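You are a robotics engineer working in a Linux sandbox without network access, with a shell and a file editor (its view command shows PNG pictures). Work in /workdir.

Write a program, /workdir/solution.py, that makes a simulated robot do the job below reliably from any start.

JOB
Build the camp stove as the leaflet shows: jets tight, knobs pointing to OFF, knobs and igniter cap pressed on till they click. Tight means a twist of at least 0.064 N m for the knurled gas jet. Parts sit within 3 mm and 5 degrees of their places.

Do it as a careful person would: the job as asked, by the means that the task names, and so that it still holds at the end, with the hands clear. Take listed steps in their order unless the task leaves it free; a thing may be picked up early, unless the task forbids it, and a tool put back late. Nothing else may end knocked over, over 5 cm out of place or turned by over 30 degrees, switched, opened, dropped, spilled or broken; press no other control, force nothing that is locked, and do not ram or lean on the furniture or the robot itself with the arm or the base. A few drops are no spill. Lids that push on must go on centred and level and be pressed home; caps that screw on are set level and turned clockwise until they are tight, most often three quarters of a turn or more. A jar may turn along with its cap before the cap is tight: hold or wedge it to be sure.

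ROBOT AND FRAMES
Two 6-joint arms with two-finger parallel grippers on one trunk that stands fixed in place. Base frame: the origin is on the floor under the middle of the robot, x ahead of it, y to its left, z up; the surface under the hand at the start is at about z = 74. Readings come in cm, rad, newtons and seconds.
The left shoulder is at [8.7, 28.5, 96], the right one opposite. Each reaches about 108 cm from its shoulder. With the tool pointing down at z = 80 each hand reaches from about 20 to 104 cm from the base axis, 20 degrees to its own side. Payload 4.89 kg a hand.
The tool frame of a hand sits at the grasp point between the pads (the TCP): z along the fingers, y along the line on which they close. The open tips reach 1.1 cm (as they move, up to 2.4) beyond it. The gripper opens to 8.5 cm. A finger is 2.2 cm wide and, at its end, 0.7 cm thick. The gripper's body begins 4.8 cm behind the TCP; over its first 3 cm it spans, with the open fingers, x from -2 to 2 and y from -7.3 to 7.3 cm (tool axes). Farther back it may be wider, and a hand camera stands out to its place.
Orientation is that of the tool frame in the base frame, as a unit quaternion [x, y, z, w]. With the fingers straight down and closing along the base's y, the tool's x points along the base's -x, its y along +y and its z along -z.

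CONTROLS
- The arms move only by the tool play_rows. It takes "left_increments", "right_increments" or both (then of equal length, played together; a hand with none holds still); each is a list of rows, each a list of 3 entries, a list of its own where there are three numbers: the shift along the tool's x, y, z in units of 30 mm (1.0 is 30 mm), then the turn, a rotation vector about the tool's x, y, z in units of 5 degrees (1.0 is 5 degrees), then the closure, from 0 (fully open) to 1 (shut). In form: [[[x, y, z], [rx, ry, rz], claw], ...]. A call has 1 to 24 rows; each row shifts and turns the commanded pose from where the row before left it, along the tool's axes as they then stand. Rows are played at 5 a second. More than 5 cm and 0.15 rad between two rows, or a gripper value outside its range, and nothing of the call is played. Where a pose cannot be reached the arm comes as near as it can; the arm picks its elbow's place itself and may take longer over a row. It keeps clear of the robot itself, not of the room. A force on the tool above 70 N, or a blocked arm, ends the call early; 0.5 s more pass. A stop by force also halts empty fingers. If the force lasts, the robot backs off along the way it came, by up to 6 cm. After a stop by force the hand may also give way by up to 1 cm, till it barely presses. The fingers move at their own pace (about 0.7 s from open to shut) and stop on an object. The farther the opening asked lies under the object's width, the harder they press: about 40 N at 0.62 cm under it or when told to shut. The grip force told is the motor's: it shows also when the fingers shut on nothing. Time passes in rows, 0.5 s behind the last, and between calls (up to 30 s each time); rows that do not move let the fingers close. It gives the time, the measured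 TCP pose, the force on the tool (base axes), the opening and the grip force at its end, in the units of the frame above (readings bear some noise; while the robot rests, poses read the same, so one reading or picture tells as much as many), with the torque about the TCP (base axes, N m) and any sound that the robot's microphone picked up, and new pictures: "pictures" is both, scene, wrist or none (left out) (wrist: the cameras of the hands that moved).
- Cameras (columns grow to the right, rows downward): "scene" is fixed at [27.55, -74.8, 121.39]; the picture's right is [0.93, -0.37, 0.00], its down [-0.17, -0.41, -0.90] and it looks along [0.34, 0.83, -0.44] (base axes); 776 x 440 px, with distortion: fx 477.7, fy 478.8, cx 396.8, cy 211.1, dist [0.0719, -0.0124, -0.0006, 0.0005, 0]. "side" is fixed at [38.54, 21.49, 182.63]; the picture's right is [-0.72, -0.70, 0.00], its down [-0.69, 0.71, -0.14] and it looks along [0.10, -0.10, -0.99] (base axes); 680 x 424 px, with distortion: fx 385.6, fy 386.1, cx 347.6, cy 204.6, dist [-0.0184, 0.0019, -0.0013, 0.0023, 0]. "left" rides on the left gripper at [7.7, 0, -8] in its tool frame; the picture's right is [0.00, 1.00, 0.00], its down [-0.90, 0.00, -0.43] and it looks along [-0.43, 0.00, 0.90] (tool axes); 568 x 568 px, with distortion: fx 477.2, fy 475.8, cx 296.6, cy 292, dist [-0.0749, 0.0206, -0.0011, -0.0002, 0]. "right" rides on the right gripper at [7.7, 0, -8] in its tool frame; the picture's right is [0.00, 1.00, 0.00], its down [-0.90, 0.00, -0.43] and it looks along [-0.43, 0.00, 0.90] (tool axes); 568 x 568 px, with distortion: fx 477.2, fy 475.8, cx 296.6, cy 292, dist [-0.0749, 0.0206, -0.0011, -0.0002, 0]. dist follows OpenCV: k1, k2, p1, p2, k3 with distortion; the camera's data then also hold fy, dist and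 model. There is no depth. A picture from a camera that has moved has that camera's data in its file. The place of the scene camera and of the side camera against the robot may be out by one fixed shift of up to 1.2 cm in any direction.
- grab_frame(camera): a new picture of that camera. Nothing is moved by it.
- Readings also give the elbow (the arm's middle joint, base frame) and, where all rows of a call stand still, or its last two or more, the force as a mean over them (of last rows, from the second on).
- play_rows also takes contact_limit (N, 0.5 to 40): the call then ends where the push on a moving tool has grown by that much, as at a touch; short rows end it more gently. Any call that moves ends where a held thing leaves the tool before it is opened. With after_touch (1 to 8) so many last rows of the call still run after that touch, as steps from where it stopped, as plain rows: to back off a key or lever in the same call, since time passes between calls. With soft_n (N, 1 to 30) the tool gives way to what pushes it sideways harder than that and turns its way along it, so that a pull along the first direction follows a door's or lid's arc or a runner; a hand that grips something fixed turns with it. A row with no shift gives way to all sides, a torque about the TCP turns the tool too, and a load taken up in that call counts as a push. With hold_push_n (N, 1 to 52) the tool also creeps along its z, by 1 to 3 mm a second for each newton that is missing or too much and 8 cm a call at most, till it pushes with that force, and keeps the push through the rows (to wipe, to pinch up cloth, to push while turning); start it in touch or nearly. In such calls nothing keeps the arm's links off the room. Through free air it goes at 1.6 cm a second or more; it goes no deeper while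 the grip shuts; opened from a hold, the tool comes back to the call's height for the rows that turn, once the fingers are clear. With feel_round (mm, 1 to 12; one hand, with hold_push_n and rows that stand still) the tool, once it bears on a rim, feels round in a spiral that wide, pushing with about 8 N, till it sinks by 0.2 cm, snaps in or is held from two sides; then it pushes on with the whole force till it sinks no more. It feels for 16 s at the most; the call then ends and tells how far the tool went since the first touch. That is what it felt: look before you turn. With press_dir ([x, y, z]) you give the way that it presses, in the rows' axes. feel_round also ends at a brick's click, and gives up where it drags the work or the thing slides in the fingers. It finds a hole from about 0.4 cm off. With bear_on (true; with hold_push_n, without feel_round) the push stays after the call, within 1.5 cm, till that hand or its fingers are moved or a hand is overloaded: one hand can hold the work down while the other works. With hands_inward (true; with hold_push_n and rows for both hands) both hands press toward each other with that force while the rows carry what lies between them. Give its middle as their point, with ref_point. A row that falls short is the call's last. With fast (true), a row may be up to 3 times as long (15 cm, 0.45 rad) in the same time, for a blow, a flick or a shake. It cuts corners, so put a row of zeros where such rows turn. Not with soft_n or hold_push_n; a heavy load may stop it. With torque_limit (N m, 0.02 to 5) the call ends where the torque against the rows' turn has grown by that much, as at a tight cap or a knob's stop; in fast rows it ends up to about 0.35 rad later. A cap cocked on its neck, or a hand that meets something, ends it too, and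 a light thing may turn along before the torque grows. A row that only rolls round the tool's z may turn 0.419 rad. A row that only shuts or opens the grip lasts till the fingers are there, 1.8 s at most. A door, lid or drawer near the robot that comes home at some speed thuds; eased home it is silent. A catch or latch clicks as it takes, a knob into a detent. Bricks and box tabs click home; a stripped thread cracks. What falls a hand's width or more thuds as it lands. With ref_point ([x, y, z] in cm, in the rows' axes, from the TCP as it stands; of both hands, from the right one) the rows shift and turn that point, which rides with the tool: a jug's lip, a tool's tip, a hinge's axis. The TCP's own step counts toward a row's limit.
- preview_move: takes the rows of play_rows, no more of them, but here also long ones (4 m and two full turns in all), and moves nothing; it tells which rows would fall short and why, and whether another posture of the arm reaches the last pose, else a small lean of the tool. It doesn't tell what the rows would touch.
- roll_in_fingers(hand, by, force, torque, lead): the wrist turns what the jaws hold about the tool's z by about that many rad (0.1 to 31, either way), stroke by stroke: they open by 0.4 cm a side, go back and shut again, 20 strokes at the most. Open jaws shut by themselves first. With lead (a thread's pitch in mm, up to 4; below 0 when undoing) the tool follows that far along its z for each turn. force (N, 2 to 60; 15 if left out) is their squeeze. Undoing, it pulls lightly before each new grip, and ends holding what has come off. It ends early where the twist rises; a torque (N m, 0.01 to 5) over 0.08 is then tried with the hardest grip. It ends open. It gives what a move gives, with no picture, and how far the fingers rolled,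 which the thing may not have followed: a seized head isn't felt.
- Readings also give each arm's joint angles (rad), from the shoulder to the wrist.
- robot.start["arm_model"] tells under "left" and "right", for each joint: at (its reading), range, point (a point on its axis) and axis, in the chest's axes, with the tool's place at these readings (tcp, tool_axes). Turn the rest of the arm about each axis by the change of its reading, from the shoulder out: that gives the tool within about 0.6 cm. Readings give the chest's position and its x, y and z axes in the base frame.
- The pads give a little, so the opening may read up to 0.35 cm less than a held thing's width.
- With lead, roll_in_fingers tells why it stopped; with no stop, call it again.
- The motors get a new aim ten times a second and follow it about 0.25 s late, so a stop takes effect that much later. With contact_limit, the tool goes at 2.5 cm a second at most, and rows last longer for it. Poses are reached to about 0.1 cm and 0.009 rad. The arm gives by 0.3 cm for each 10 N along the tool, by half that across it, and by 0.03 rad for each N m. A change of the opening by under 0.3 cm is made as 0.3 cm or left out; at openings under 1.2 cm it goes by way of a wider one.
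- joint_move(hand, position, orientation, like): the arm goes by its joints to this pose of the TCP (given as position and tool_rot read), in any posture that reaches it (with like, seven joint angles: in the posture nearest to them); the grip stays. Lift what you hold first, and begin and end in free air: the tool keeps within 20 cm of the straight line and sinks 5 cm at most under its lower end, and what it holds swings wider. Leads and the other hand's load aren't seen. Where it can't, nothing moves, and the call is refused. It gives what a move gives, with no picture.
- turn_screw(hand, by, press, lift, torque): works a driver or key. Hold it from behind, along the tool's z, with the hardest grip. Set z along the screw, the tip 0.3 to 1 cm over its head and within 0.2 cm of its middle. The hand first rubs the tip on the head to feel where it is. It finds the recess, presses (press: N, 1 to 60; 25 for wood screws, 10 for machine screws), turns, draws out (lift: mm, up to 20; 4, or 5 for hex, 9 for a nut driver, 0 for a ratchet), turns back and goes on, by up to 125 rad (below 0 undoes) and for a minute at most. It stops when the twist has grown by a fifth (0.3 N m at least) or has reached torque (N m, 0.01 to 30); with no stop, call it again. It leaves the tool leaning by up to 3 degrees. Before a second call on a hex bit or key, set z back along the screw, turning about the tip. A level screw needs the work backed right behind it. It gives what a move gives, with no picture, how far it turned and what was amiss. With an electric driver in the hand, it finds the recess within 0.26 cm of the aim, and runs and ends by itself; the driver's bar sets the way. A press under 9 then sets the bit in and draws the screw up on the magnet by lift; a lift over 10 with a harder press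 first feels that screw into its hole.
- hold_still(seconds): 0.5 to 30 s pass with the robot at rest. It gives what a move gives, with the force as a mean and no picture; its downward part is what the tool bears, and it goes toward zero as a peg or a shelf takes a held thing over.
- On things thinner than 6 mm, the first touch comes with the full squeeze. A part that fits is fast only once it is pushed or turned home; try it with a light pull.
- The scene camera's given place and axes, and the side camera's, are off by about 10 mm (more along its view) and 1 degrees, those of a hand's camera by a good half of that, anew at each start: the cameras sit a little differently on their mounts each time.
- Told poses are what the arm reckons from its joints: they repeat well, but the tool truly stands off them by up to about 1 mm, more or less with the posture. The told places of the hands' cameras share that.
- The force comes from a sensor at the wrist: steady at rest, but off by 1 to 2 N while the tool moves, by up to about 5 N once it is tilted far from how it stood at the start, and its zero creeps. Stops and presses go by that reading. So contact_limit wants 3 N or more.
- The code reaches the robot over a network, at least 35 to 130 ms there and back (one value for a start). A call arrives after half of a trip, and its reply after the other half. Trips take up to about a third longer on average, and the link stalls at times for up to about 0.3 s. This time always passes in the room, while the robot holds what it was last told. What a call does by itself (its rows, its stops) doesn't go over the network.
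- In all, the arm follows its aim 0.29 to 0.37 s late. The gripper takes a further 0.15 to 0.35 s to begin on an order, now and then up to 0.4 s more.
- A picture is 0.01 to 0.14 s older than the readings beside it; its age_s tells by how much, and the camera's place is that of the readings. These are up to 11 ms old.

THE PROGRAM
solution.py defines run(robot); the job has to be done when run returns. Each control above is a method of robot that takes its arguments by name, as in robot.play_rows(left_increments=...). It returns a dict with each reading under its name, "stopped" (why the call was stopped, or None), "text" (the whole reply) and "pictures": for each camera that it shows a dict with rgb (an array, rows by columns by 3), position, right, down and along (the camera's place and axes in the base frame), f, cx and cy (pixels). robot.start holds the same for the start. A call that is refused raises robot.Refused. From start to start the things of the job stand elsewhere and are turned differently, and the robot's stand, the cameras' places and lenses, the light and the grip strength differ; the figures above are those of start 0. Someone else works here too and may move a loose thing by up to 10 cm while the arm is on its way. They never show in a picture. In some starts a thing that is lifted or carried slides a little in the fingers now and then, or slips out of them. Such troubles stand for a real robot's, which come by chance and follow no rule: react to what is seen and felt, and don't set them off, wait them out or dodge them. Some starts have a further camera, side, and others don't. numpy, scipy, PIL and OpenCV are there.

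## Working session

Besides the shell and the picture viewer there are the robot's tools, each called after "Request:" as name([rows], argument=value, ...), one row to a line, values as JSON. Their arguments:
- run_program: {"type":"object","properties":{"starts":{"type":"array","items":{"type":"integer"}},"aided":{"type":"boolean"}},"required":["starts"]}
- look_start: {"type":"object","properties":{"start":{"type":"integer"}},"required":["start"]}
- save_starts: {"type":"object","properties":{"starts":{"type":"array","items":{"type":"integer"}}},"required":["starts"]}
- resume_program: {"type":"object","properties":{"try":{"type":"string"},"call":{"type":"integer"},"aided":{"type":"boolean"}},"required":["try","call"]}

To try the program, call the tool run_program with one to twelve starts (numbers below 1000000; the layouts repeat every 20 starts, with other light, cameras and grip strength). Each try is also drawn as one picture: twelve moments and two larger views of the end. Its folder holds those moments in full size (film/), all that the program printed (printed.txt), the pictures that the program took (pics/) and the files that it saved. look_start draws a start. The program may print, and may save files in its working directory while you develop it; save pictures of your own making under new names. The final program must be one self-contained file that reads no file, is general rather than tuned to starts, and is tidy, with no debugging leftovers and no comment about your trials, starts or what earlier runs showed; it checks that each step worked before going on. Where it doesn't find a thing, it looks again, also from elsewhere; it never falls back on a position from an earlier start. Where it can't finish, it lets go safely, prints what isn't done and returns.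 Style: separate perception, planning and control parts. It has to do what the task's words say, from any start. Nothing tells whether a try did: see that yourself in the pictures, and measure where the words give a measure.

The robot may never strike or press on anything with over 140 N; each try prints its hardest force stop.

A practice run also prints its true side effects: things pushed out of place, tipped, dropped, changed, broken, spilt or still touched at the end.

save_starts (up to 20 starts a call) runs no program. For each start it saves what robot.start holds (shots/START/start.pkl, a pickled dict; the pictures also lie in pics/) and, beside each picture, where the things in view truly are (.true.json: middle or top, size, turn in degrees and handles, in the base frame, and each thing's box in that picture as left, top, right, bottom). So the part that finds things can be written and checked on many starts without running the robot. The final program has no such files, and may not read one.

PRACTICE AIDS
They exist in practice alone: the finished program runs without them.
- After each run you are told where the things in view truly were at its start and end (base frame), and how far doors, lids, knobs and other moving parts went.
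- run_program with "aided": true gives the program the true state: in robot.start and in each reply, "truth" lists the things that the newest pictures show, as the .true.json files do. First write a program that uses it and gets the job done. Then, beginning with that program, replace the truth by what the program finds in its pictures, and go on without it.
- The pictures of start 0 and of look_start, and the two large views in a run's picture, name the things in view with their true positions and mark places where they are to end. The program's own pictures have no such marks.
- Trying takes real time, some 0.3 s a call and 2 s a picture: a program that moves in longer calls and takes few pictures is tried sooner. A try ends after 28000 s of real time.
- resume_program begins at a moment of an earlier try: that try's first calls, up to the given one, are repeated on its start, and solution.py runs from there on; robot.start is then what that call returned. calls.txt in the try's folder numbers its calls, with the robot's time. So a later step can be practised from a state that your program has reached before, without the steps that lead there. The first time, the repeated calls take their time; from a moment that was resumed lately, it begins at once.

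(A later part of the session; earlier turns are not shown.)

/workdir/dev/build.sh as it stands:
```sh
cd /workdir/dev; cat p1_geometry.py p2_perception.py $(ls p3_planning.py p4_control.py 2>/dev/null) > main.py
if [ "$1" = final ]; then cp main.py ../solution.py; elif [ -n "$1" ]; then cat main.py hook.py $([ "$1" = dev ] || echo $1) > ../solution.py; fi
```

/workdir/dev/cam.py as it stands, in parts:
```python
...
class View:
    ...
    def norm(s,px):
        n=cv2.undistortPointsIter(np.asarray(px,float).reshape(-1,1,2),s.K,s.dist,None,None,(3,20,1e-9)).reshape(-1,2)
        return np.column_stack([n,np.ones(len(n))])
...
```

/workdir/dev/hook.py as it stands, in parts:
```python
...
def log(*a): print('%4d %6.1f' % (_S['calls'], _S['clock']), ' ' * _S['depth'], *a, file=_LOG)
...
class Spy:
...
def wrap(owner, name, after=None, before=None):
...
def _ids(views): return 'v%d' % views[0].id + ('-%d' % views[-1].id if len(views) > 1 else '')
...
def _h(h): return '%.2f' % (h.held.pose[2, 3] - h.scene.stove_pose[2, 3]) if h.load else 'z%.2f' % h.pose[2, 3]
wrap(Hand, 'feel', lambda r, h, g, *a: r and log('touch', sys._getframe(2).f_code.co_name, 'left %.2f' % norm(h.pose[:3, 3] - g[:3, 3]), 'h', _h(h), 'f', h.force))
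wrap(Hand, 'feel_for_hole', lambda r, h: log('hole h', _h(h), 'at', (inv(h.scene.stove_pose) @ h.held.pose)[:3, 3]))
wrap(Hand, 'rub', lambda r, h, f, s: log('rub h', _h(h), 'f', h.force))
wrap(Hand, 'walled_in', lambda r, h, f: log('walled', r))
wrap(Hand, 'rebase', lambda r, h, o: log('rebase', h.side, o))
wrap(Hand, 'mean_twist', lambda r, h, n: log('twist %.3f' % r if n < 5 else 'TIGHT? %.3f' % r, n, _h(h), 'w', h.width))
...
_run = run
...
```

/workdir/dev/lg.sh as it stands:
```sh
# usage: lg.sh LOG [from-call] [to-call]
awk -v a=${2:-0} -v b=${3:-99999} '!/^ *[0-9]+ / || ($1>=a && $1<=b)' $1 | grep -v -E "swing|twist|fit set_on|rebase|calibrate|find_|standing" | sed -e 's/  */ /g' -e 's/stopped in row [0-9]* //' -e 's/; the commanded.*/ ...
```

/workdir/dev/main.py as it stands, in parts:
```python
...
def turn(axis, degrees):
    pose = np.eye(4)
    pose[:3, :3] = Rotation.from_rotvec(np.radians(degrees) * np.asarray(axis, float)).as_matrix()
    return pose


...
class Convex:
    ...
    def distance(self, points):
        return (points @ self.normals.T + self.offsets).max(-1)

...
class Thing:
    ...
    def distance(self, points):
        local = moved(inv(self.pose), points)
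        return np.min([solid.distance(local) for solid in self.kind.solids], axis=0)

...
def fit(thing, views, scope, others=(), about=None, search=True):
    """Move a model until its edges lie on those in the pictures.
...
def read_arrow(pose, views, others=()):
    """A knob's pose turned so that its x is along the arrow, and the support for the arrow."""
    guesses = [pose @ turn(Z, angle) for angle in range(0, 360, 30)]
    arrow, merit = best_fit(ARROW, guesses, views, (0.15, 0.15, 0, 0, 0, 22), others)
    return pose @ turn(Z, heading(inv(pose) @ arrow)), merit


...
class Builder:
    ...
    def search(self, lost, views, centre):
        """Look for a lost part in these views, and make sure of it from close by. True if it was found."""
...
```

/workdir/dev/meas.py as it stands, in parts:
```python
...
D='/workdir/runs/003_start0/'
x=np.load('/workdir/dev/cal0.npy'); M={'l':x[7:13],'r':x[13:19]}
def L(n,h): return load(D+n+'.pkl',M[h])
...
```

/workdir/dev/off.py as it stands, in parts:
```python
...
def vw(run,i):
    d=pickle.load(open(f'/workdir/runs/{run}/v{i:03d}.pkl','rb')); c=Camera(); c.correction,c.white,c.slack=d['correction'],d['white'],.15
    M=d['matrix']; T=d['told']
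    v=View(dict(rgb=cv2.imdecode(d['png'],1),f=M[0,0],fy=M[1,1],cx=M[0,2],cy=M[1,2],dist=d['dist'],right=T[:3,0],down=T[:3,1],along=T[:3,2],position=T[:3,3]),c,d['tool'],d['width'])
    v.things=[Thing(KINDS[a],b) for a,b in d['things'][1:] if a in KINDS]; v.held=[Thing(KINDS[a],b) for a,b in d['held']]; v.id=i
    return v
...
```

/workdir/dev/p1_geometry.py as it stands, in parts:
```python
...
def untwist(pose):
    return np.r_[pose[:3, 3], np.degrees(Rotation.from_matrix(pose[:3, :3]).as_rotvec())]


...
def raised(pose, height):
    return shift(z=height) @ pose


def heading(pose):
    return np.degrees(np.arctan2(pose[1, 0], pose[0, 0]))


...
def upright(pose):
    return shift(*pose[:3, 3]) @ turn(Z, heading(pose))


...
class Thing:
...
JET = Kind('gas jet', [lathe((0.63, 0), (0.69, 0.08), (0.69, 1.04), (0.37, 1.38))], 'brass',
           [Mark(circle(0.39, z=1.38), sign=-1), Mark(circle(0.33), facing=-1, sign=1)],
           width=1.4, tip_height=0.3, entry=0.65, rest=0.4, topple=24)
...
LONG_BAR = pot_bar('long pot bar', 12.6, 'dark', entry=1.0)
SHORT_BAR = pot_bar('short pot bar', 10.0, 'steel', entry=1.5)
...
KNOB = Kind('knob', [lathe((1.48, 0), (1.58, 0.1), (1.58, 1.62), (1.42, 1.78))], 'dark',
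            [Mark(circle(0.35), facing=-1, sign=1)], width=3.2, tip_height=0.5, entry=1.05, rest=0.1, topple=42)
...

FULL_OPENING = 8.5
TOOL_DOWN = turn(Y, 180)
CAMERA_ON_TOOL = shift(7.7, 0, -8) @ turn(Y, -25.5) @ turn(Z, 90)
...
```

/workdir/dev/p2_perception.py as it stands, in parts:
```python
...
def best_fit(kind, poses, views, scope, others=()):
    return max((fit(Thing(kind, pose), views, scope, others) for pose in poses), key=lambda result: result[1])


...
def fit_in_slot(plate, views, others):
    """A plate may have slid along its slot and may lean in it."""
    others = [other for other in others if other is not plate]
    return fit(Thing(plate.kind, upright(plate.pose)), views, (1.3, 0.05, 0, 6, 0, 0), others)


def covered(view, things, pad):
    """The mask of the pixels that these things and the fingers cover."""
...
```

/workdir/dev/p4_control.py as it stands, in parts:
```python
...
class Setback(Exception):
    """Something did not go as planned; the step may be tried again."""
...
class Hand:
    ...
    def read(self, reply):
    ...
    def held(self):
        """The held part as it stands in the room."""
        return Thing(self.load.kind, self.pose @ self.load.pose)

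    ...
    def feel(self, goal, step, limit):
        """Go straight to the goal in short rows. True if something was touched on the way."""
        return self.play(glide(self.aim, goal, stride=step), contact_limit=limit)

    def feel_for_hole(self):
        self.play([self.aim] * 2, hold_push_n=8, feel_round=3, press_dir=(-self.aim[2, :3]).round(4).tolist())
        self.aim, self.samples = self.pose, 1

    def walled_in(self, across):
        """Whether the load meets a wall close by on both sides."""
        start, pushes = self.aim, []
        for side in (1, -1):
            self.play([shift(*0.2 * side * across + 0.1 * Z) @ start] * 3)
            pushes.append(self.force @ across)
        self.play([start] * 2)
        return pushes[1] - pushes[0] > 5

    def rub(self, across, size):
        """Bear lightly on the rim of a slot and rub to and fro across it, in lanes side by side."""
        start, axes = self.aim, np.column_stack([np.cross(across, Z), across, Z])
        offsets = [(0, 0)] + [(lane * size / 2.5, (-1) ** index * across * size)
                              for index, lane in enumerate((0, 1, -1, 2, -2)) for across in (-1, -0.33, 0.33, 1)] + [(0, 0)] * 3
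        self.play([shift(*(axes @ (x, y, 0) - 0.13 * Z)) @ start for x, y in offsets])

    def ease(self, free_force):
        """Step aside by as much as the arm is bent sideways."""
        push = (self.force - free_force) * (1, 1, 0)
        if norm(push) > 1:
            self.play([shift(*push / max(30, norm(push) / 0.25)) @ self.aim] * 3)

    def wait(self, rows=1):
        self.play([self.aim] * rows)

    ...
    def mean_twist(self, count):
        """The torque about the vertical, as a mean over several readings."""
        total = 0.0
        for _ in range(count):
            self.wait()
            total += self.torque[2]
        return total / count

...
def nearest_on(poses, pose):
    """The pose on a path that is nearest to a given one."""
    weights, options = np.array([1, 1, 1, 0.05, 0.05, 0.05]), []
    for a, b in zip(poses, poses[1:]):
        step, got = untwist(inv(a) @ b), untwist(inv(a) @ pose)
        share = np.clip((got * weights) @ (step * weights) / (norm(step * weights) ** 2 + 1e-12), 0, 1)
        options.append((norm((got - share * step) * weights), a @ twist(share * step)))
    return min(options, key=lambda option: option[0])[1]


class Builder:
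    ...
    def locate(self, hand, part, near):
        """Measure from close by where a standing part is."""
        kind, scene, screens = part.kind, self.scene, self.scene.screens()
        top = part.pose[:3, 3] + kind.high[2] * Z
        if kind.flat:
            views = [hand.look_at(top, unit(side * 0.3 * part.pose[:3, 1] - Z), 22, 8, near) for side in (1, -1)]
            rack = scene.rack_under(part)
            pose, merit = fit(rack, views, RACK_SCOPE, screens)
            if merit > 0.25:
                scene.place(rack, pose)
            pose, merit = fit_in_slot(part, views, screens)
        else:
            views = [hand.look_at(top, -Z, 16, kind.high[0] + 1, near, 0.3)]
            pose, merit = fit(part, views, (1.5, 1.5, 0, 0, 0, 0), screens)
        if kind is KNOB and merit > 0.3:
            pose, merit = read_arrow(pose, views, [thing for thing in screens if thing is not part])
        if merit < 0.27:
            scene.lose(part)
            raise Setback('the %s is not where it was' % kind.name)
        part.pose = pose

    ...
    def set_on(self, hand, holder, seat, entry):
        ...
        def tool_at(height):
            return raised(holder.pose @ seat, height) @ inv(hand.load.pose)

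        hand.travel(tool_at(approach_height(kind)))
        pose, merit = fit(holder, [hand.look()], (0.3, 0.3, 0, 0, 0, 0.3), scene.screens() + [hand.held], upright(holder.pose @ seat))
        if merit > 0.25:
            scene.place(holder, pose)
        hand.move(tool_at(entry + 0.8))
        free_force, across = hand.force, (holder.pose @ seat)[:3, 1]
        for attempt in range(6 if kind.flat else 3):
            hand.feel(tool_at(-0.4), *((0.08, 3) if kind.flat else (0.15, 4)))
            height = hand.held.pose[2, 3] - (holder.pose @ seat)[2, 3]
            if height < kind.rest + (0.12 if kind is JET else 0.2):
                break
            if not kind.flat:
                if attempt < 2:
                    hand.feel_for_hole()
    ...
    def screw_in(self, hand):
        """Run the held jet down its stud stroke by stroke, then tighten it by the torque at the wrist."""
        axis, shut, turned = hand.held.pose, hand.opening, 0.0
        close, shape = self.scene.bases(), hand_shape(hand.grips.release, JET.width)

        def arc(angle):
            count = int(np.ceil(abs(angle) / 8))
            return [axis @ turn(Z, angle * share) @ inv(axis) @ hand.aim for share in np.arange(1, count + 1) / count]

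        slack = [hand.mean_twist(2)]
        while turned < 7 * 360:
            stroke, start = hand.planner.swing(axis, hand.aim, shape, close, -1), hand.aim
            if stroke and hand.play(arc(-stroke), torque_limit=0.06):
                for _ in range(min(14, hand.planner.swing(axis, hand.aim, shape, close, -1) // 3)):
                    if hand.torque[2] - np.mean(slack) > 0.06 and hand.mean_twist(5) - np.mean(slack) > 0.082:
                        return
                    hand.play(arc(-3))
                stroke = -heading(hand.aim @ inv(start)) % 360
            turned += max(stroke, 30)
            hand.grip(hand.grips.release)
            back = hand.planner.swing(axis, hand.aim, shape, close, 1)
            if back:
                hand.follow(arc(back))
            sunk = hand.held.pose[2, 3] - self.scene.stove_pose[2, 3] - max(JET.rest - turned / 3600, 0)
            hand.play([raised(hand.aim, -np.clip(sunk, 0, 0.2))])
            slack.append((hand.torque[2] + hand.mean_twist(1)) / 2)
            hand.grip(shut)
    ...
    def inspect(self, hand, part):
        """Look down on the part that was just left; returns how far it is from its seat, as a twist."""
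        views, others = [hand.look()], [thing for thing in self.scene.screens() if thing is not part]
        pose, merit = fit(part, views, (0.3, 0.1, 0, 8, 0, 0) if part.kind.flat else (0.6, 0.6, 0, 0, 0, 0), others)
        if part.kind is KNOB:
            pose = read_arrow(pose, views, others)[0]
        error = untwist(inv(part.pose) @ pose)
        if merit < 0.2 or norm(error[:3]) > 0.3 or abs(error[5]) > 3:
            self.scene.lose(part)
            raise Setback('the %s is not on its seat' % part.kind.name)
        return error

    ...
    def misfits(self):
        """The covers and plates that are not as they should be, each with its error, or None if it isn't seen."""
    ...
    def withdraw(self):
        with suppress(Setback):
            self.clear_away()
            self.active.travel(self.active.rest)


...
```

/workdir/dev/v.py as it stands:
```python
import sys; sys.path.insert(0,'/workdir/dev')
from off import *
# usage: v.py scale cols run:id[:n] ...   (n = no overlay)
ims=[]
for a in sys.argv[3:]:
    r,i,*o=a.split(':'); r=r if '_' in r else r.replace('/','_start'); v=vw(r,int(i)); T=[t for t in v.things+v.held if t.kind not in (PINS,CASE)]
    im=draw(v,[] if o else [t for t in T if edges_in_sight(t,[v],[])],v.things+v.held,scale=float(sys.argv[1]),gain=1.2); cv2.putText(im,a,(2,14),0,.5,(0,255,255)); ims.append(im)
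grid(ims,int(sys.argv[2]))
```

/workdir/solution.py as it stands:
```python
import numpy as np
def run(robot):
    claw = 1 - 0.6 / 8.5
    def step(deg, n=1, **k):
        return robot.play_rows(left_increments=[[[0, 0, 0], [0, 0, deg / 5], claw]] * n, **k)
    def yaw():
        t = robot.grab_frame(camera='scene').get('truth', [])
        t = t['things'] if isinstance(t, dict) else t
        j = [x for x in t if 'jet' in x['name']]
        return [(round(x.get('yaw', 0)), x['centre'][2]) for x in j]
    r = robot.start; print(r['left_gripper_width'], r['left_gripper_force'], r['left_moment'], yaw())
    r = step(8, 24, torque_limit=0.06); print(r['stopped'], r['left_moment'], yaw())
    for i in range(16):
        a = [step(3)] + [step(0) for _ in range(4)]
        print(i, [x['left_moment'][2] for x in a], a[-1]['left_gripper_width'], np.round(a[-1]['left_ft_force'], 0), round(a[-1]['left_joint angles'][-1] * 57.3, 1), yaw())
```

View /tmp/g.png

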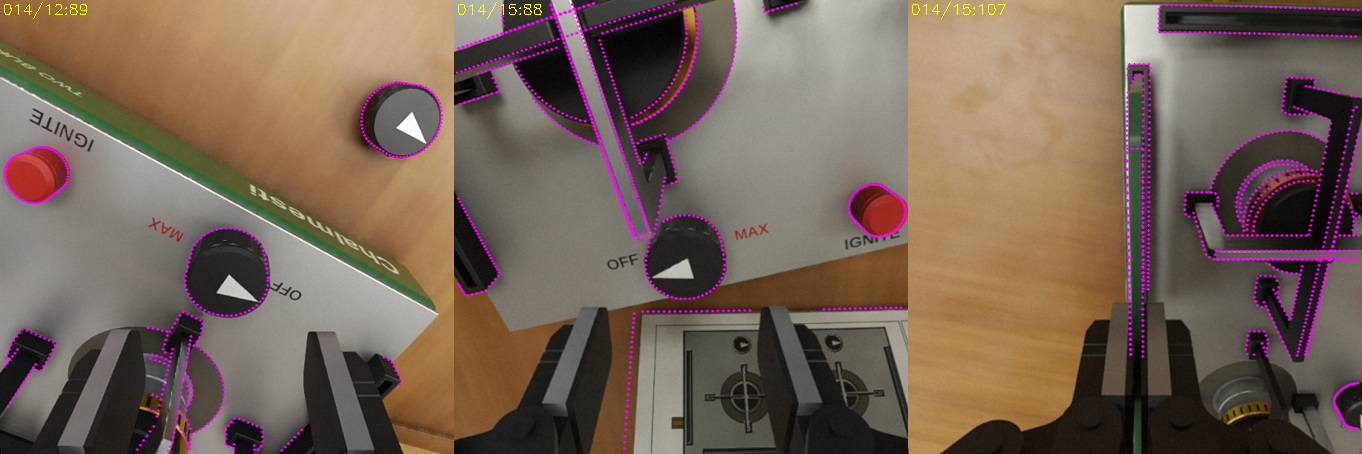

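```bash
cd /workdir/dev; python - <<'EOF'
s=open('p4_control.py').read()
def rep(a,b):
    global s
    assert s.count(a)==1,(s.count(a),a)
    s=s.replace(a,b)
def cut(a,b,new=''):
    global s
    i=s.index(a); j=s.index(b,i); s=s[:i]+new+s[j:]
cut("    def walled_in(","    def rub(")
rep('''    """The pose on a path that is nearest to a given one."""''','''    """The pose on a path, or just before its start, that is nearest to a given one."""''')
rep("(norm(step * weights) ** 2 + 1e-12), 0, 1)","(norm(step * weights) ** 2 + 1e-12), 0 if options else -20, 1)")
cut("        free_force, across = hand.force, (holder.pose","        if kind.flat:\n            hand.wait(2)",
'''        free_force, slid, tries = hand.force, 0.0, 6 if kind.flat else 3
        for attempt in range(tries):
            hand.feel(tool_at(-0.4), *((0.08, 3) if kind.flat else (0.15, 4)))
            height = hand.held.pose[2, 3] - (holder.pose @ seat)[2, 3]
            slid = max(slid, height - entry)   # a part that has slid in the fingers touches early
            if height - slid < kind.rest + (0.12 if kind is JET else 0.2):
                break
            if not kind.flat:
                if attempt < tries - 1:
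                    hand.feel_for_hole()
            elif attempt > 2 and height - slid < (LONG_BAR.entry if kind is SHORT_BAR else entry) - 0.2:
                break
            elif attempt == tries - 1:
                raise Setback('the %s does not go into its slot' % kind.name)
            else:
                hand.rub((holder.pose @ seat)[:3, 1], 0.2 + 0.05 * attempt)
                hand.ease(free_force)
''')
rep('''        slack = [hand.mean_twist(2)]
''','''        slack, needed = [hand.mean_twist(2)], JET_TORQUE + 0.018
''')
rep("hand.mean_twist(5) - np.mean(slack) > 0.082:","hand.mean_twist(5) - np.mean(slack) > needed:")
rep("                stroke = -heading(hand.aim @ inv(start)) % 360\n","                stroke, needed = -heading(hand.aim @ inv(start)) % 360, max(needed - 0.003, JET_TORQUE + 0.006)\n")
rep("if hand.torque[2] - np.mean(slack) > 0.06 and","if hand.torque[2] - np.mean(slack) > JET_TORQUE and")
rep('''        pose, merit = fit(part, views, (0.3, 0.1, 0, 8, 0, 0) if part.kind.flat else (0.6, 0.6, 0, 0, 0, 0), others)
        if part.kind is KNOB:
            pose = read_arrow(pose, views, others)[0]
        error = untwist(inv(part.pose) @ pose)
        if merit < 0.2 or norm(error[:3]) > 0.3 or abs(error[5]) > 3:''','''        expected = Thing(part.kind, raised(part.pose, part.kind.rest))
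        pose, merit = fit(expected, views, (0.3, 0.1, 0, 8, 0, 0) if part.kind.flat else (0.6, 0.6, 0, 0, 0, 0), others)
        if part.kind is KNOB:
            pose, merit = read_arrow(pose, views, others)
        error = untwist(inv(expected.pose) @ pose)
        if merit < 0.2 or norm(error[:3]) > 0.3 or abs(error[5]) > 3.5:''')
open('p4_control.py','w').write(s)
s=open('p1_geometry.py').read()
rep("FULL_OPENING = 8.5\n","JET_TORQUE = 0.064  # N m\nFULL_OPENING = 8.5\n")
open('p1_geometry.py','w').write(s)
s=open('hook.py').read()
rep("wrap(Hand, 'walled_in', lambda r, h, f: log('walled', r))\n","")
rep("log('touch', sys._getframe(2).f_code.co_name,","log('touch',")
open('hook.py','w').write(s)
EOF
echo "_S['rate'] = 0.3" > x_drop.py; cd ..; sh dev/lg.sh runs/014_start15/log.txt 813 | grep -v "fit review" | cut -c1-140 | grep -v -E "rub|walled" | head -50
```

```text
816 touch g left 1.15 h -3.65 f [-0.4 1. 0.1]
819 SETBACK the wind shield does not go into its slot ['clear_away', 'park', 'put_by', 'set_on']
820 touch g left 10.64 h -3.64 f [-0.7 0.8 0.5]
821 LOSE wind shield [62.71 49.95 75.16 0.18 -0.23]
822 ASTRAY [ 62.89 49.91 87.01 0.17 179.81] [ 62.69 49.93 87.61 0.11 179.77] []
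836 around [62.73 49.94 77. ] v143-147
836 ANYWHERE wind shield v143-147 mid [62.45 51.9 78.99] z [ 0 -0.05 1. ] y [0 1. 0.05] m0.48
847 around [62.45 51.9 78.99] v148-152
847 ANYWHERE wind shield v148-152 mid [62.71 50.69 79.17] z [0 0.2 0.98] y [-0.01 -0.98 0.2 ] m0.56
847 bring left ODD w0.3 from [ 63.07 51.64 83.8 18.66 176.49] to [ 61.64 30.3 88.27 15. -167.7 ] cost 2.2 
857 touch g left 0.44 h 0.04 f [ 0 -0.3 -0.4]
861 ===== wind shield 1 try 2 real 2453
861 bring left usual from [ 63.23 30.63 88.31 0 -167.72] to [ 63.23 30.63 88.31 0 -167.72] cost 1.1 
870 fit inspect shield v154 [ 0 0.02 0 -1.03 0 0 ] m0.67
871 ===== g try 0 real 2471
882 around [66.65 3.64 81.8 ] v155-159
882 fit misfits cover v155-159 [ 0.05 -0.08] m0.51
882 fit misfits bar v155-159 [-0.03 0.02 -0.02 0.26 -0.04 -0.1 ] m0.50
882 fit misfits bar v155-159 [ 0 0.04 -0.04 0.45 0.04 0.03] m0.52
882 fit misfits shield v155-159 [ 0.01 0 -0.01 0.01 0.07 -0.23] m0.58
882 fit misfits shield v155-159 [ 0.02 -0.01 -0.08 0.21 0.07 -0.09] m0.64
892 around [62.38 23.18 81.8 ] v160-164
892 fit misfits cover v160-164 [ 0.08 -0.03 0.03] m0.45
892 fit misfits bar v160-164 [-0.04 0.01 -0.03 0.28 0.13 0.13] m0.52
892 fit misfits bar v160-164 [0.01 0 0.04 0.19 0.06 0.24] m0.53
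892 fit misfits shield v160-164 [-0.06 0.03 -0.04 -5.69 0.02 0.12] m0.61
892 fit misfits shield v160-164 [ 0.08 0.02 0.02 -1.38 -0.39 0.07] m0.64
892 MISFITS [('wind shield', array([-0.06, 0.03, -0.04, -5.69, 0.02, 0.12]))]
892 ===== wind shield 1 try 0 real 2501
892 bring left usual from [ 55.14 19.39 88.31 0 102.21] to [ 55.14 19.39 88.31 0 102.21] cost 0.3 
901 fit inspect shield v165 [0 0 0 0.34 0 0 ] m0.39
902 ===== g try 1 real 2522
913 around [66.62 3.66 81.8 ] v166-170
913 fit misfits cover v166-170 [ 0.06 -0.1] m0.48
913 fit misfits bar v166-170 [ 0.03 -0.01 -0.05 -0.16 -0.12 -0.03] m0.49
913 fit misfits bar v166-170 [-0.02 0.02 -0.03 0.39 0.29 0.05] m0.53
913 fit misfits shield v166-170 [-0.01 0.01 0 0.15 -0.15 -0.06] m0.62
913 fit misfits shield v166-170 [ 0.06 0.02 -0.1 0.31 -0.4 -0.02] m0.62
923 around [62.38 23.22 81.8 ] v171-175
923 fit misfits cover v171-175 [ 0.09 -0.02 0.02] m0.43
923 fit misfits bar v171-175 [-0.02 0.02 -0.06 0.13 0.16 0.07] m0.51
923 fit misfits bar v171-175 [ 0.03 0 0.01 0.15 -0.33 0.13] m0.50
923 fit misfits shield v171-175 [ 0.05 0.03 0.02 -1.27 -0.24 0.04] m0.62
923 fit misfits shield v171-175 [-0.06 0.02 0 -5.65 -0.05 -0.04] m0.60
923 MISFITS [('wind shield', array([-0.06, 0.02, 0 , -5.65, -0.05, -0.04]))]
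923 ===== wind shield 1 try 0 real 2556
923 bring left usual from [ 55.11 19.37 88.31 0 102.28] to [ 55.11 19.37 88.31 0 102.28] cost 0.3 
932 fit inspect shield v176 [-0.04 0 0 1.42 0 0 ] m0.47
933 ===== g try 2 real 2578
945 around [66.62 3.66 81.8 ] v177-181
```

```bash
cd /workdir; sh dev/lg.sh runs/014_start15/log.txt 946 | grep -v "fit review" | cut -c1-140 | tail -7; python dev/v.py 0.8 3 014/15:165 014/15:176 014/15:171
```

```text
955 fit misfits cover v182-186 [ 0.06 0 -0.02] m0.42
955 fit misfits bar v182-186 [-0.05 0 -0.01 0.11 0.06 0.14] m0.51
955 fit misfits bar v182-186 [-0.02 0.03 -0.04 0.22 0.18 0.26] m0.54
955 fit misfits shield v182-186 [ 0.05 0.04 -0.04 -1.06 -0.35 0.04] m0.63
955 fit misfits shield v182-186 [-0.02 -0.02 -0.01 1.04 -0.08 0.06] m0.58
955 MISFITS []
956 end real 2622 cpu 149
```

View /tmp/g.png

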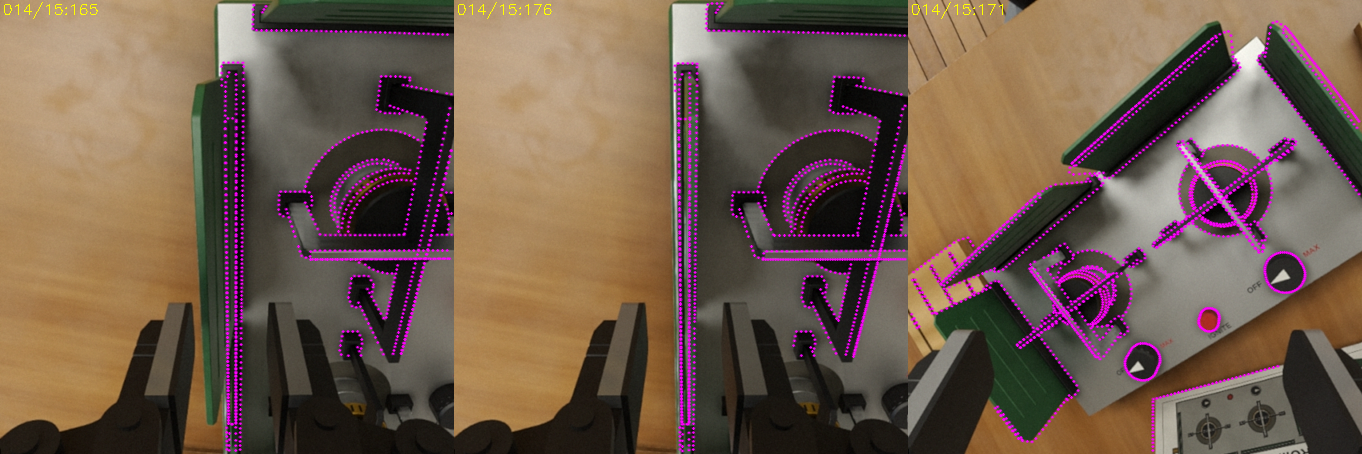

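```bash
cd /workdir; sh dev/build.sh; cat > /tmp/t8.py <<'EOF'
import sys,re; sys.path.insert(0,'/workdir/dev')
from off import *
for s in (12,13,14,15):
    run=f'014_start{s}'
    for l in open(f'/workdir/runs/{run}/log.txt'):
        m=re.search(r'fit inspect (bar|shield) v(\d+) \[(.*)\] m(.*)',l)
        if m:
            v=vw(run,int(m[2])); part=[t for t in v.things if t.kind.flat]; part=min(part,key=lambda t:t.distance(v.tool[None,:3,3]-(0,0,3.5))[0]+.01*norm(t.middle-v.tool[:3,3])+abs(t.pose[:3,1]@v.tool[:3,0]))
            oth=[t for t in v.things if t is not part]; out=[]
            for a in (-6,0,6):
                p,me=fit(Thing(part.kind,part.pose@turn(X,a)),[v],(.3,.1,0,3,0,0),oth); out.append((untwist(inv(part.pose)@p)[3],me))
            old=float(m[3].split()[3]); best=max(out,key=lambda o:o[1])
            if abs(best[0]-old)>1 or sorted(o[1] for o in out)[1]>best[1]-.1: print(s,m[2],part.kind.name,'old',old,m[4],' '.join('%.1f:%.2f'%o for o in out))
EOF
python /tmp/t8.py
```

```text
12 98 wind shield old 2.19 0.51 -2.8:0.26 -0.1:0.47 4.1:0.26
15 138 wind shield old -0.09 0.47 -2.3:0.50 -0.1:0.47 2.6:0.27
15 165 wind shield old 0.34 0.39 -5.5:0.53 0.3:0.39 3.0:0.30
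15 176 wind shield old 1.42 0.47 -2.8:0.24 -0.4:0.47 3.4:0.24
```

```bash
cd /workdir; for s in 12 14; do sh dev/lg.sh runs/014_start$s/log.txt 575 | grep -E "bring|inspect shield|misfits shield|MISFITS" | sed -e 's/from.*to//' | cut -c1-100; echo; done
```

```text
592 bring right usual  [ 72.26 -3.63 88.31 0 -89.5 ] cost 0.9 
612 fit inspect shield v98 [-0.05 0 0 2.19 0 0 ] m0.51
618 fit inspect shield v99 [-0.01 0.01 0 -5.27 0 0 ] m0.62
624 fit inspect shield v100 [ 0 0 0 -0.12 0 0 ] m0.48
629 bring right usual  [ 72.09 11.95 88.31 0 -89.52] cost 1.4 
650 fit inspect shield v105 [-0.03 -0.01 0 -0.03 0 0 ] m0.50
655 bring right usual  [ 63.73 21.21 88.31 0 -179.45] cost 2.3 
674 fit inspect shield v110 [-0.02 -0.03 0 0.01 0 0 ] m0.56
679 bring right usual  [ 64.04 -13.01 88.31 0 -179.51] cost 0.6 
697 fit inspect shield v115 [-0.07 0.01 0 0.17 0 0 ] m0.54
710 fit misfits shield v116-120 [-0.07 0.01 -0.04 5.8 -0.02 0.02] m0.61
710 fit misfits shield v116-120 [-0.04 0 -0.03 0.01 0.06 0.08] m0.66
722 fit misfits shield v121-125 [-0.05 0.04 -0.06 1.47 -0.25 0.07] m0.63
722 fit misfits shield v121-125 [-0.07 -0.01 -0.04 -0.03 0.03 -0.03] m0.66
722 MISFITS [('wind shield', array([-0.07, 0.01, -0.04, 5.8 , -0.02, 0.02]))]
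722 bring left usual  [72.13 11.98 88.31 0 90.55] cost 0.4 
732 fit inspect shield v126 [ 0.08 -0.02] m0.68
744 fit misfits shield v127-131 [-0.07 0 -0.01 0.1 0.29 -0.01] m0.65
744 fit misfits shield v127-131 [ 0.07 -0.01 -0.13 0.11 -0.02 0.07] m0.66
755 fit misfits shield v132-136 [-0.02 0.01 -0.11 1.51 0.03 -0.03] m0.63
755 fit misfits shield v132-136 [-0.06 -0.03 -0.03 -0.2 0.04 -0.04] m0.65
755 MISFITS []

578 bring right usual  [ 79.08 8.09 88.31 0 -91.42] cost 1.7 
596 fit inspect shield v102 [-0.05 0.01 0 1.36 0 0 ] m0.70
603 bring left usual  [79.42 23.67 88.31 0 88.66] cost 2.4 
622 fit inspect shield v107 [ 0.03 0 0 -0.26 0 0 ] m0.67
627 bring left usual  [ 71.35 33.2 88.31 0 178.62] cost 3.3 
645 fit inspect shield v112 [ 0.04 0 0 -0.09 0 0 ] m0.66
651 bring right usual  [ 70.54 -1.01 88.31 0 178.49] cost 0.6 
670 fit inspect shield v117 [-0.01 0 0 -0.27 0 0 ] m0.62
683 fit misfits shield v118-122 [-0.01 -0.01 -0.04 0.31 -0.01 0.11] m0.65
683 fit misfits shield v118-122 [-0.01 0.02 0 -5.36 0.14 0.02] m0.66
693 fit misfits shield v123-127 [-0.07 -0.01 -0.04 1.2 -0.18 0.01] m0.62
693 fit misfits shield v123-127 [-0.07 -0.02 0 -0.47 0.14 -0.07] m0.66
693 MISFITS [('wind shield', array([-0.01, 0.02, 0 , -5.36, 0.14, 0.02]))]
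693 bring left usual  [ 71.4 33.15 88.31 0 178.59] cost 0.0 
702 fit inspect shield v128 [0.04 0 0 1.27 0 0 ] m0.69
715 fit misfits shield v129-133 [-0.07 -0.01 -0.07 0.22 -0.01 0.03] m0.63
715 fit misfits shield v129-133 [-0.01 0 -0.04 1.36 -0.16 0.09] m0.66
725 fit misfits shield v134-138 [-0.05 -0.02 -0.08 1.14 0.22 -0.06] m0.59
725 fit misfits shield v134-138 [-0.01 0.02 -0.01 0.28 0.05 -0.12] m0.58
725 MISFITS []
```

```bash
cd /workdir/dev; cat > ed.py <<'EOF'
class Ed:
    def __init__(s,f): s.f='/workdir/dev/'+[n for n in ('p1_geometry.py','p2_perception.py','p3_planning.py','p4_control.py','hook.py') if n.startswith(f)][0]; s.s=open(s.f).read()
    def rep(s,a,b):
        assert s.s.count(a)==1,(s.s.count(a),a)
        s.s=s.s.replace(a,b); s.save()
    def cut(s,a,b,new=''):
        assert s.s.count(a)==1,(s.s.count(a),a)
        i=s.s.index(a); j=s.s.index(b,i); s.s=s.s[:i]+new+s.s[j:]; s.save()
    def save(s): open(s.f,'w').write(s.s)
EOF
python - <<'EOF'
from ed import Ed
e=Ed('p2')
e.cut('def fit_in_slot(','def covered(','''def fit_in_slot(plate, views, others, slide=1.3):
    """A plate may have slid along its slot and may lean in it either way."""
    poses = [upright(plate.pose) @ turn(X, angle) for angle in (-5, 0, 5)]
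    return best_fit(plate.kind, poses, views, (slide, 0.07, 0, 3, 0, 0), [other for other in others if other is not plate])


''')
e=Ed('p4')
e.rep("        pose, merit = fit(expected, views, (0.3, 0.1, 0, 8, 0, 0) if part.kind.flat else (0.6, 0.6, 0, 0, 0, 0), others)\n",
"""        if part.kind.flat:
            pose, merit = fit_in_slot(expected, views, others, 0.3)
        else:
            pose, merit = fit(expected, views, (0.6, 0.6, 0, 0, 0, 0), others)
""")
e=Ed('hook')
e.cut("    if isinstance(caller.f_locals.get('self'), Builder) or","        about =","    if isinstance(caller.f_locals.get('self'), Builder):\n")
e.rep("wrap(globals(), 'fit', _fit)\n","""wrap(globals(), 'fit', _fit)
def _slot(r, thing, views, *a):
    caller = sys._getframe(2)
    if isinstance(caller.f_locals.get('self'), Builder): log('fit', caller.f_code.co_name, thing.kind.name.split()[-1], _ids(views), untwist(inv(upright(thing.pose)) @ r[0]), 'm%.2f' % r[1])
wrap(globals(), 'fit_in_slot', _slot)
""")
e.rep("    try: _run(Spy(robot))\n","""    try:
        _run(Spy(robot))
        if _S.get('linger'):
            for _ in range(4): robot.hold_still(seconds=30)
            print('later', [(p.kind.name, e) for p, e in _S['B'].misfits().items()]); _S['B'].withdraw()
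""")
EOF
echo "_S['rate'] = 0.25; _S['linger'] = True" > x_drop.py; cd ..; sh dev/build.sh x_drop.py; cd dev; python mock.py 2 | tail -3
```

```text
    wind shield left True 7.5 True
    wind shield left True 7.8 True
2 rows 4779 calls 776 pics 178 sim 1421 cpu 21
```

Request:
run_program(starts=[16,17,18,19])

```text
start 16: the program ran to its end; ended at 1868 s after 742 calls; force stops 0; side effects: none; picture: runs/016_start16/film.png
truly, at the start (base frame, cm): stove case middle [73.0, -5.9, 77.1], turned -90.0 degrees; wind shield middle [77.0, -28.9, 79.2], turned 5.0 degrees; wind shield middle [77.4, -32.5, 79.2], turned 5.0 degrees; wind shield middle [77.7, -36.1, 79.2], turned 5.0 degrees; wind shield middle [78.0, -39.7, 79.2], turned 5.0 degrees; long pot bar middle [81.4, 27.9, 77.7], turned -4.0 degrees; short pot bar middle [81.2, 24.4, 77.7], turned -4.0 degrees; burner cup middle [62.8, 37.5, 75.2], turned 49.0 degrees; flame ring middle [82.4, 42.9, 74.7], turned 34.0 degrees; burner cover middle [56.5, 5.1, 74.7], turned 84.0 degrees; long pot bar middle [80.9, 20.8, 77.7], turned -4.0 degrees; short pot bar middle [80.7, 17.2, 77.7], turned -4.0 degrees; burner cup middle [58.0, -24.0, 75.2], turned -29.0 degrees; flame ring middle [58.7, -49.4, 74.7], turned 132.0 degrees; burner cover middle [67.1, -52.1, 74.7], turned -131.0 degrees; knurled gas jet middle [64.6, 22.2, 74.7], turned 28.0 degrees
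truly, at the end (base frame, cm): stove case middle [73.0, -5.9, 77.1], turned -90.0 degrees; wind shield middle [77.0, -28.9, 79.2], turned 5.0 degrees; wind shield middle [77.4, -32.5, 79.2], turned 5.0 degrees; wind shield middle [77.7, -36.1, 79.2], turned 5.0 degrees; wind shield middle [78.0, -39.7, 79.2], turned 5.0 degrees; long pot bar middle [74.2, 3.0, 82.0], turned -90.0 degrees; short pot bar middle [81.2, 24.4, 77.7], turned -4.0 degrees; burner cup middle [74.3, 3.0, 80.0], turned 39.0 degrees; flame ring middle [74.2, 3.0, 81.3], turned 4.0 degrees; burner cover middle [74.2, 3.0, 82.2], turned 99.0 degrees; long pot bar middle [77.7, 16.5, 75.3], turned -1.0 degrees; short pot bar middle [80.6, 17.0, 77.7], turned -4.0 degrees; burner cup middle [74.2, -12.9, 80.0], turned -55.0 degrees; flame ring middle [74.2, -12.8, 81.3], turned -177.0 degrees; burner cover middle [74.1, -12.9, 82.2], turned 27.0 degrees; knurled gas jet middle [74.2, 3.0, 79.5], turned -51.0 degrees
The stove is not finished: a long pot bar could not be fitted: the long pot bar is out of reach. Not fitted: 1 x long pot bar, 2 x short pot bar, 1 x igniter cap, 2 x knob, 4 x wind shield.
later []
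clock 1868 jet@57:the gas jet is not where it was; fake; cup@218:the part slipped out of the fingers; fake; cup@269:the part slipped out of the fingers; fake; cover@367:the part slipped out of the fingers; fake; bar@443:the part slipped out of the fingers; bar@471:the long pot bar is out of reach; bar@494:the long pot bar is out of reach; bar@518:the long pot bar is out of reach; bar@542:the long pot bar is out of reach; bar@567:the long pot bar is out of reach; bar@591:the long pot bar is out of reach; bar@616:the long pot bar is out of reach; bar@640:the long pot bar is out of reach; bar@663:the long pot bar is out of reach; bar@686:the long pot bar is out of reach; bar@710:the long pot bar is out of

start 17: the program ran to its end; ended at 1547 s after 630 calls; force stops 0; side effects: none; picture: runs/016_start17/film.png
truly, at the start (base frame, cm): stove case middle [62.0, 8.6, 77.1], turned -92.0 degrees; wind shield middle [71.5, -14.4, 79.2], turned 0.0 degrees; wind shield middle [71.5, -18.0, 79.2], turned 0.0 degrees; wind shield middle [71.5, -21.6, 79.2], turned 0.0 degrees; wind shield middle [71.5, -25.2, 79.2], turned 0.0 degrees; long pot bar middle [74.9, 49.1, 77.7], turned -14.0 degrees; short pot bar middle [74.0, 45.6, 77.7], turned -14.0 degrees; burner cup middle [47.1, 40.0, 75.2], turned -89.0 degrees; flame ring middle [57.2, 47.7, 74.7], turned 161.0 degrees; burner cover middle [46.8, 50.0, 74.7], turned -52.0 degrees; long pot bar middle [73.2, 42.1, 77.7], turned -14.0 degrees; short pot bar middle [72.4, 38.6, 77.7], turned -14.0 degrees; burner cup middle [55.0, -25.0, 75.2], turned 103.0 degrees; flame ring middle [46.3, 7.8, 74.7], turned 129.0 degrees; burner cover middle [68.0, -35.2, 74.7], turned 151.0 degrees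; knurled gas jet middle [47.3, 33.9, 74.7], turned 132.0 degrees
truly, at the end (base frame, cm): stove case middle [62.1, 8.6, 77.1], turned -91.0 degrees; wind shield middle [71.5, -14.4, 79.2], turned 0.0 degrees; wind shield middle [71.5, -18.0, 79.2], turned 0.0 degrees; wind shield middle [71.5, -21.6, 79.2], turned 0.0 degrees; wind shield middle [71.5, -25.2, 79.2], turned 0.0 degrees; long pot bar middle [63.5, 17.5, 82.0], turned -91.0 degrees; short pot bar middle [74.0, 45.6, 77.7], turned -14.0 degrees; burner cup middle [63.6, 17.4, 80.0], turned -106.0 degrees; flame ring middle [63.2, 1.4, 81.3], turned 114.0 degrees; burner cover middle [63.7, 17.5, 82.2], turned -98.0 degrees; long pot bar middle [71.3, 33.1, 75.3], turned -27.0 degrees; short pot bar middle [72.4, 38.6, 77.7], turned -14.0 degrees; burner cup middle [63.1, 1.5, 80.0], turned 113.0 degrees; flame ring middle [63.6, 17.4, 81.3], turned 143.0 degrees; burner cover middle [63.1, 1.4, 82.2], turned 180.0 degrees; knurled gas jet middle [63.6, 17.5, 79.5], turned 133.0 degrees
The stove is not finished: a long pot bar could not be fitted: the long pot bar is out of reach. Not fitted: 1 x long pot bar, 2 x short pot bar, 1 x igniter cap, 2 x knob, 4 x wind shield.
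later []
clock 1546 fake; bar@299:the part slipped out of the fingers; fake; bar@345:the part slipped out of the fingers; bar@369:the long pot bar is out of reach; bar@391:the long pot bar is out of reach; bar@414:the long pot bar is out of reach; bar@437:the long pot bar is out of reach; bar@459:the long pot bar is out of reach; bar@483:the long pot bar is out of reach; bar@506:the long pot bar is out of reach; bar@529:the long pot bar is out of reach; bar@551:the long pot bar is out of reach; bar@575:the long pot bar is out of reach; bar@598:the long pot bar is out of reach

start 18: the program ran to its end; ended at 1932 s after 761 calls; force stops 0; side effects: none; picture: runs/016_start18/film.png
truly, at the start (base frame, cm): stove case middle [58.0, -5.9, 77.1], turned -90.0 degrees; wind shield middle [69.3, -28.7, 79.2], turned -4.0 degrees; wind shield middle [69.1, -32.3, 79.2], turned -4.0 degrees; wind shield middle [68.9, -35.9, 79.2], turned -4.0 degrees; wind shield middle [68.6, -39.5, 79.2], turned -4.0 degrees; long pot bar middle [67.5, 28.5, 77.7], turned -4.0 degrees; short pot bar middle [67.2, 24.9, 77.7], turned -4.0 degrees; burner cup middle [41.1, 8.7, 75.2], turned -106.0 degrees; flame ring middle [43.2, 40.9, 74.7], turned -92.0 degrees; burner cover middle [55.5, 40.3, 74.7], turned 39.0 degrees; long pot bar middle [67.0, 21.3, 77.7], turned -4.0 degrees; short pot bar middle [66.8, 17.7, 77.7], turned -4.0 degrees; burner cup middle [52.2, -43.1, 75.2], turned 73.0 degrees; flame ring middle [53.5, -31.0, 74.7], turned 147.0 degrees; burner cover middle [43.1, -35.5, 74.7], turned -46.0 degrees; knurled gas jet middle [51.4, 24.0, 74.7], turned 46.0 degrees
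truly, at the end (base frame, cm): stove case middle [58.0, -5.9, 77.1], turned -90.0 degrees; wind shield middle [69.3, -28.7, 79.2], turned -4.0 degrees; wind shield middle [69.1, -32.3, 79.2], turned -4.0 degrees; wind shield middle [68.9, -35.9, 79.2], turned -4.0 degrees; wind shield middle [68.6, -39.5, 79.2], turned -4.0 degrees; long pot bar middle [67.5, 28.5, 77.7], turned -4.0 degrees; short pot bar middle [67.2, 24.9, 77.7], turned -4.0 degrees; burner cup middle [59.2, 3.0, 80.0], turned -100.0 degrees; flame ring middle [59.2, 3.0, 81.3], turned -136.0 degrees; burner cover middle [59.2, 2.9, 82.2], turned -5.0 degrees; long pot bar middle [67.0, 21.3, 77.7], turned -4.0 degrees; short pot bar middle [66.8, 17.7, 77.7], turned -4.0 degrees; burner cup middle [59.2, -13.0, 80.0], turned 162.0 degrees; flame ring middle [59.3, -13.0, 81.3], turned -180.0 degrees; burner cover middle [59.2, -13.0, 82.2], turned -18.0 degrees; knurled gas jet middle [59.2, 3.0, 79.5], turned 50.0 degrees
The stove is not finished: a burner cover could not be fitted: the fingers did not close on the burner cover. Not fitted: 1 x burner cover, 2 x long pot bar, 2 x short pot bar, 1 x igniter cap, 2 x knob, 4 x wind shield.
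later []
clock 1932 fake; cup@308:the part slipped out of the fingers; fake; cup@348:the part slipped out of the fingers; fake; cup@382:the part slipped out of the fingers; cover@491:the part slipped out of the fingers; cover@519:the fingers did not close on the burner ; cover@538:the fingers did not close on the burner ; cover@558:the fingers did not close on the burner ; cover@579:the fingers did not close on the burner ; cover@600:the fingers did not close on the burner ; cover@622:the fingers did not close on the burner ; cover@644:the fingers did not close on the burner ; cover@666:the fingers did not close on the burner ; cover@688:the fingers did not close on the burner ; cover@708:the fingers did not cl

start 19: the program ran to its end; ended at 1974 s after 694 calls; force stops 0; side effects: none; picture: runs/016_start19/film.png
truly, at the start (base frame, cm): stove case middle [73.2, 9.1, 77.1], turned -89.0 degrees; wind shield middle [75.7, -15.3, 79.2], turned -2.0 degrees; wind shield middle [75.6, -18.9, 79.2], turned -2.0 degrees; wind shield middle [75.5, -22.5, 79.2], turned -2.0 degrees; wind shield middle [75.4, -26.1, 79.2], turned -2.0 degrees; long pot bar middle [78.5, 43.1, 77.7], turned -4.0 degrees; short pot bar middle [78.2, 39.5, 77.7], turned -4.0 degrees; burner cup middle [81.2, 58.5, 75.2], turned 1.0 degrees; flame ring middle [56.9, 31.9, 74.7], turned 133.0 degrees; burner cover middle [60.0, 42.7, 74.7], turned -33.0 degrees; long pot bar middle [78.0, 35.9, 77.7], turned -4.0 degrees; short pot bar middle [77.8, 32.3, 77.7], turned -4.0 degrees; burner cup middle [59.9, -36.3, 75.2], turned -82.0 degrees; flame ring middle [82.8, -34.1, 74.7], turned -31.0 degrees; burner cover middle [56.2, -23.2, 74.7], turned -180.0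 degrees; knurled gas jet middle [60.2, 14.6, 74.7], turned -146.0 degrees
truly, at the end (base frame, cm): stove case middle [73.2, 9.0, 77.1], turned -89.0 degrees; wind shield middle [75.7, -15.3, 79.2], turned -2.0 degrees; wind shield middle [75.6, -18.9, 79.2], turned -2.0 degrees; wind shield middle [75.5, -22.5, 79.2], turned -2.0 degrees; wind shield middle [75.4, -26.1, 79.2], turned -2.0 degrees; long pot bar middle [78.5, 43.1, 77.7], turned -4.0 degrees; short pot bar middle [78.2, 39.5, 77.7], turned -4.0 degrees; burner cup middle [74.2, 18.0, 80.0], turned -13.0 degrees; flame ring middle [74.3, 18.0, 81.3], turned 104.0 degrees; burner cover middle [74.3, 17.9, 82.2], turned -61.0 degrees; long pot bar middle [78.0, 35.9, 77.7], turned -4.0 degrees; short pot bar middle [77.8, 32.3, 77.7], turned -4.0 degrees; burner cup middle [74.5, 2.0, 80.0], turned -44.0 degrees; flame ring middle [74.6, 1.9, 81.3], turned 1.0 degrees; burner cover middle [61.8, -3.8, 76.3], turned 118.0 degrees; knurled gas jet middle [74.2, 18.0, 79.5], turned -136.0 degrees
The stove is not finished: a burner cover could not be fitted: the burner cover is out of reach. Not fitted: 1 x burner cover, 2 x long pot bar, 2 x short pot bar, 1 x igniter cap, 2 x knob, 4 x wind shield.
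later []
clock 1974 fake; cup@265:the part slipped out of the fingers; fake; cover@363:the part slipped out of the fingers; fake; cover@397:the part slipped out of the fingers; cover@427:the part slipped out of the fingers; fake; cover@494:the part slipped out of the fingers; cover@522:the burner cover is out of reach; cover@545:the burner cover is out of reach; cover@569:the burner cover is out of reach; cover@592:the burner cover is out of reach; cover@615:the burner cover is out of reach; cover@639:the burner cover is out of reach; cover@663:the burner cover is out of reach
```

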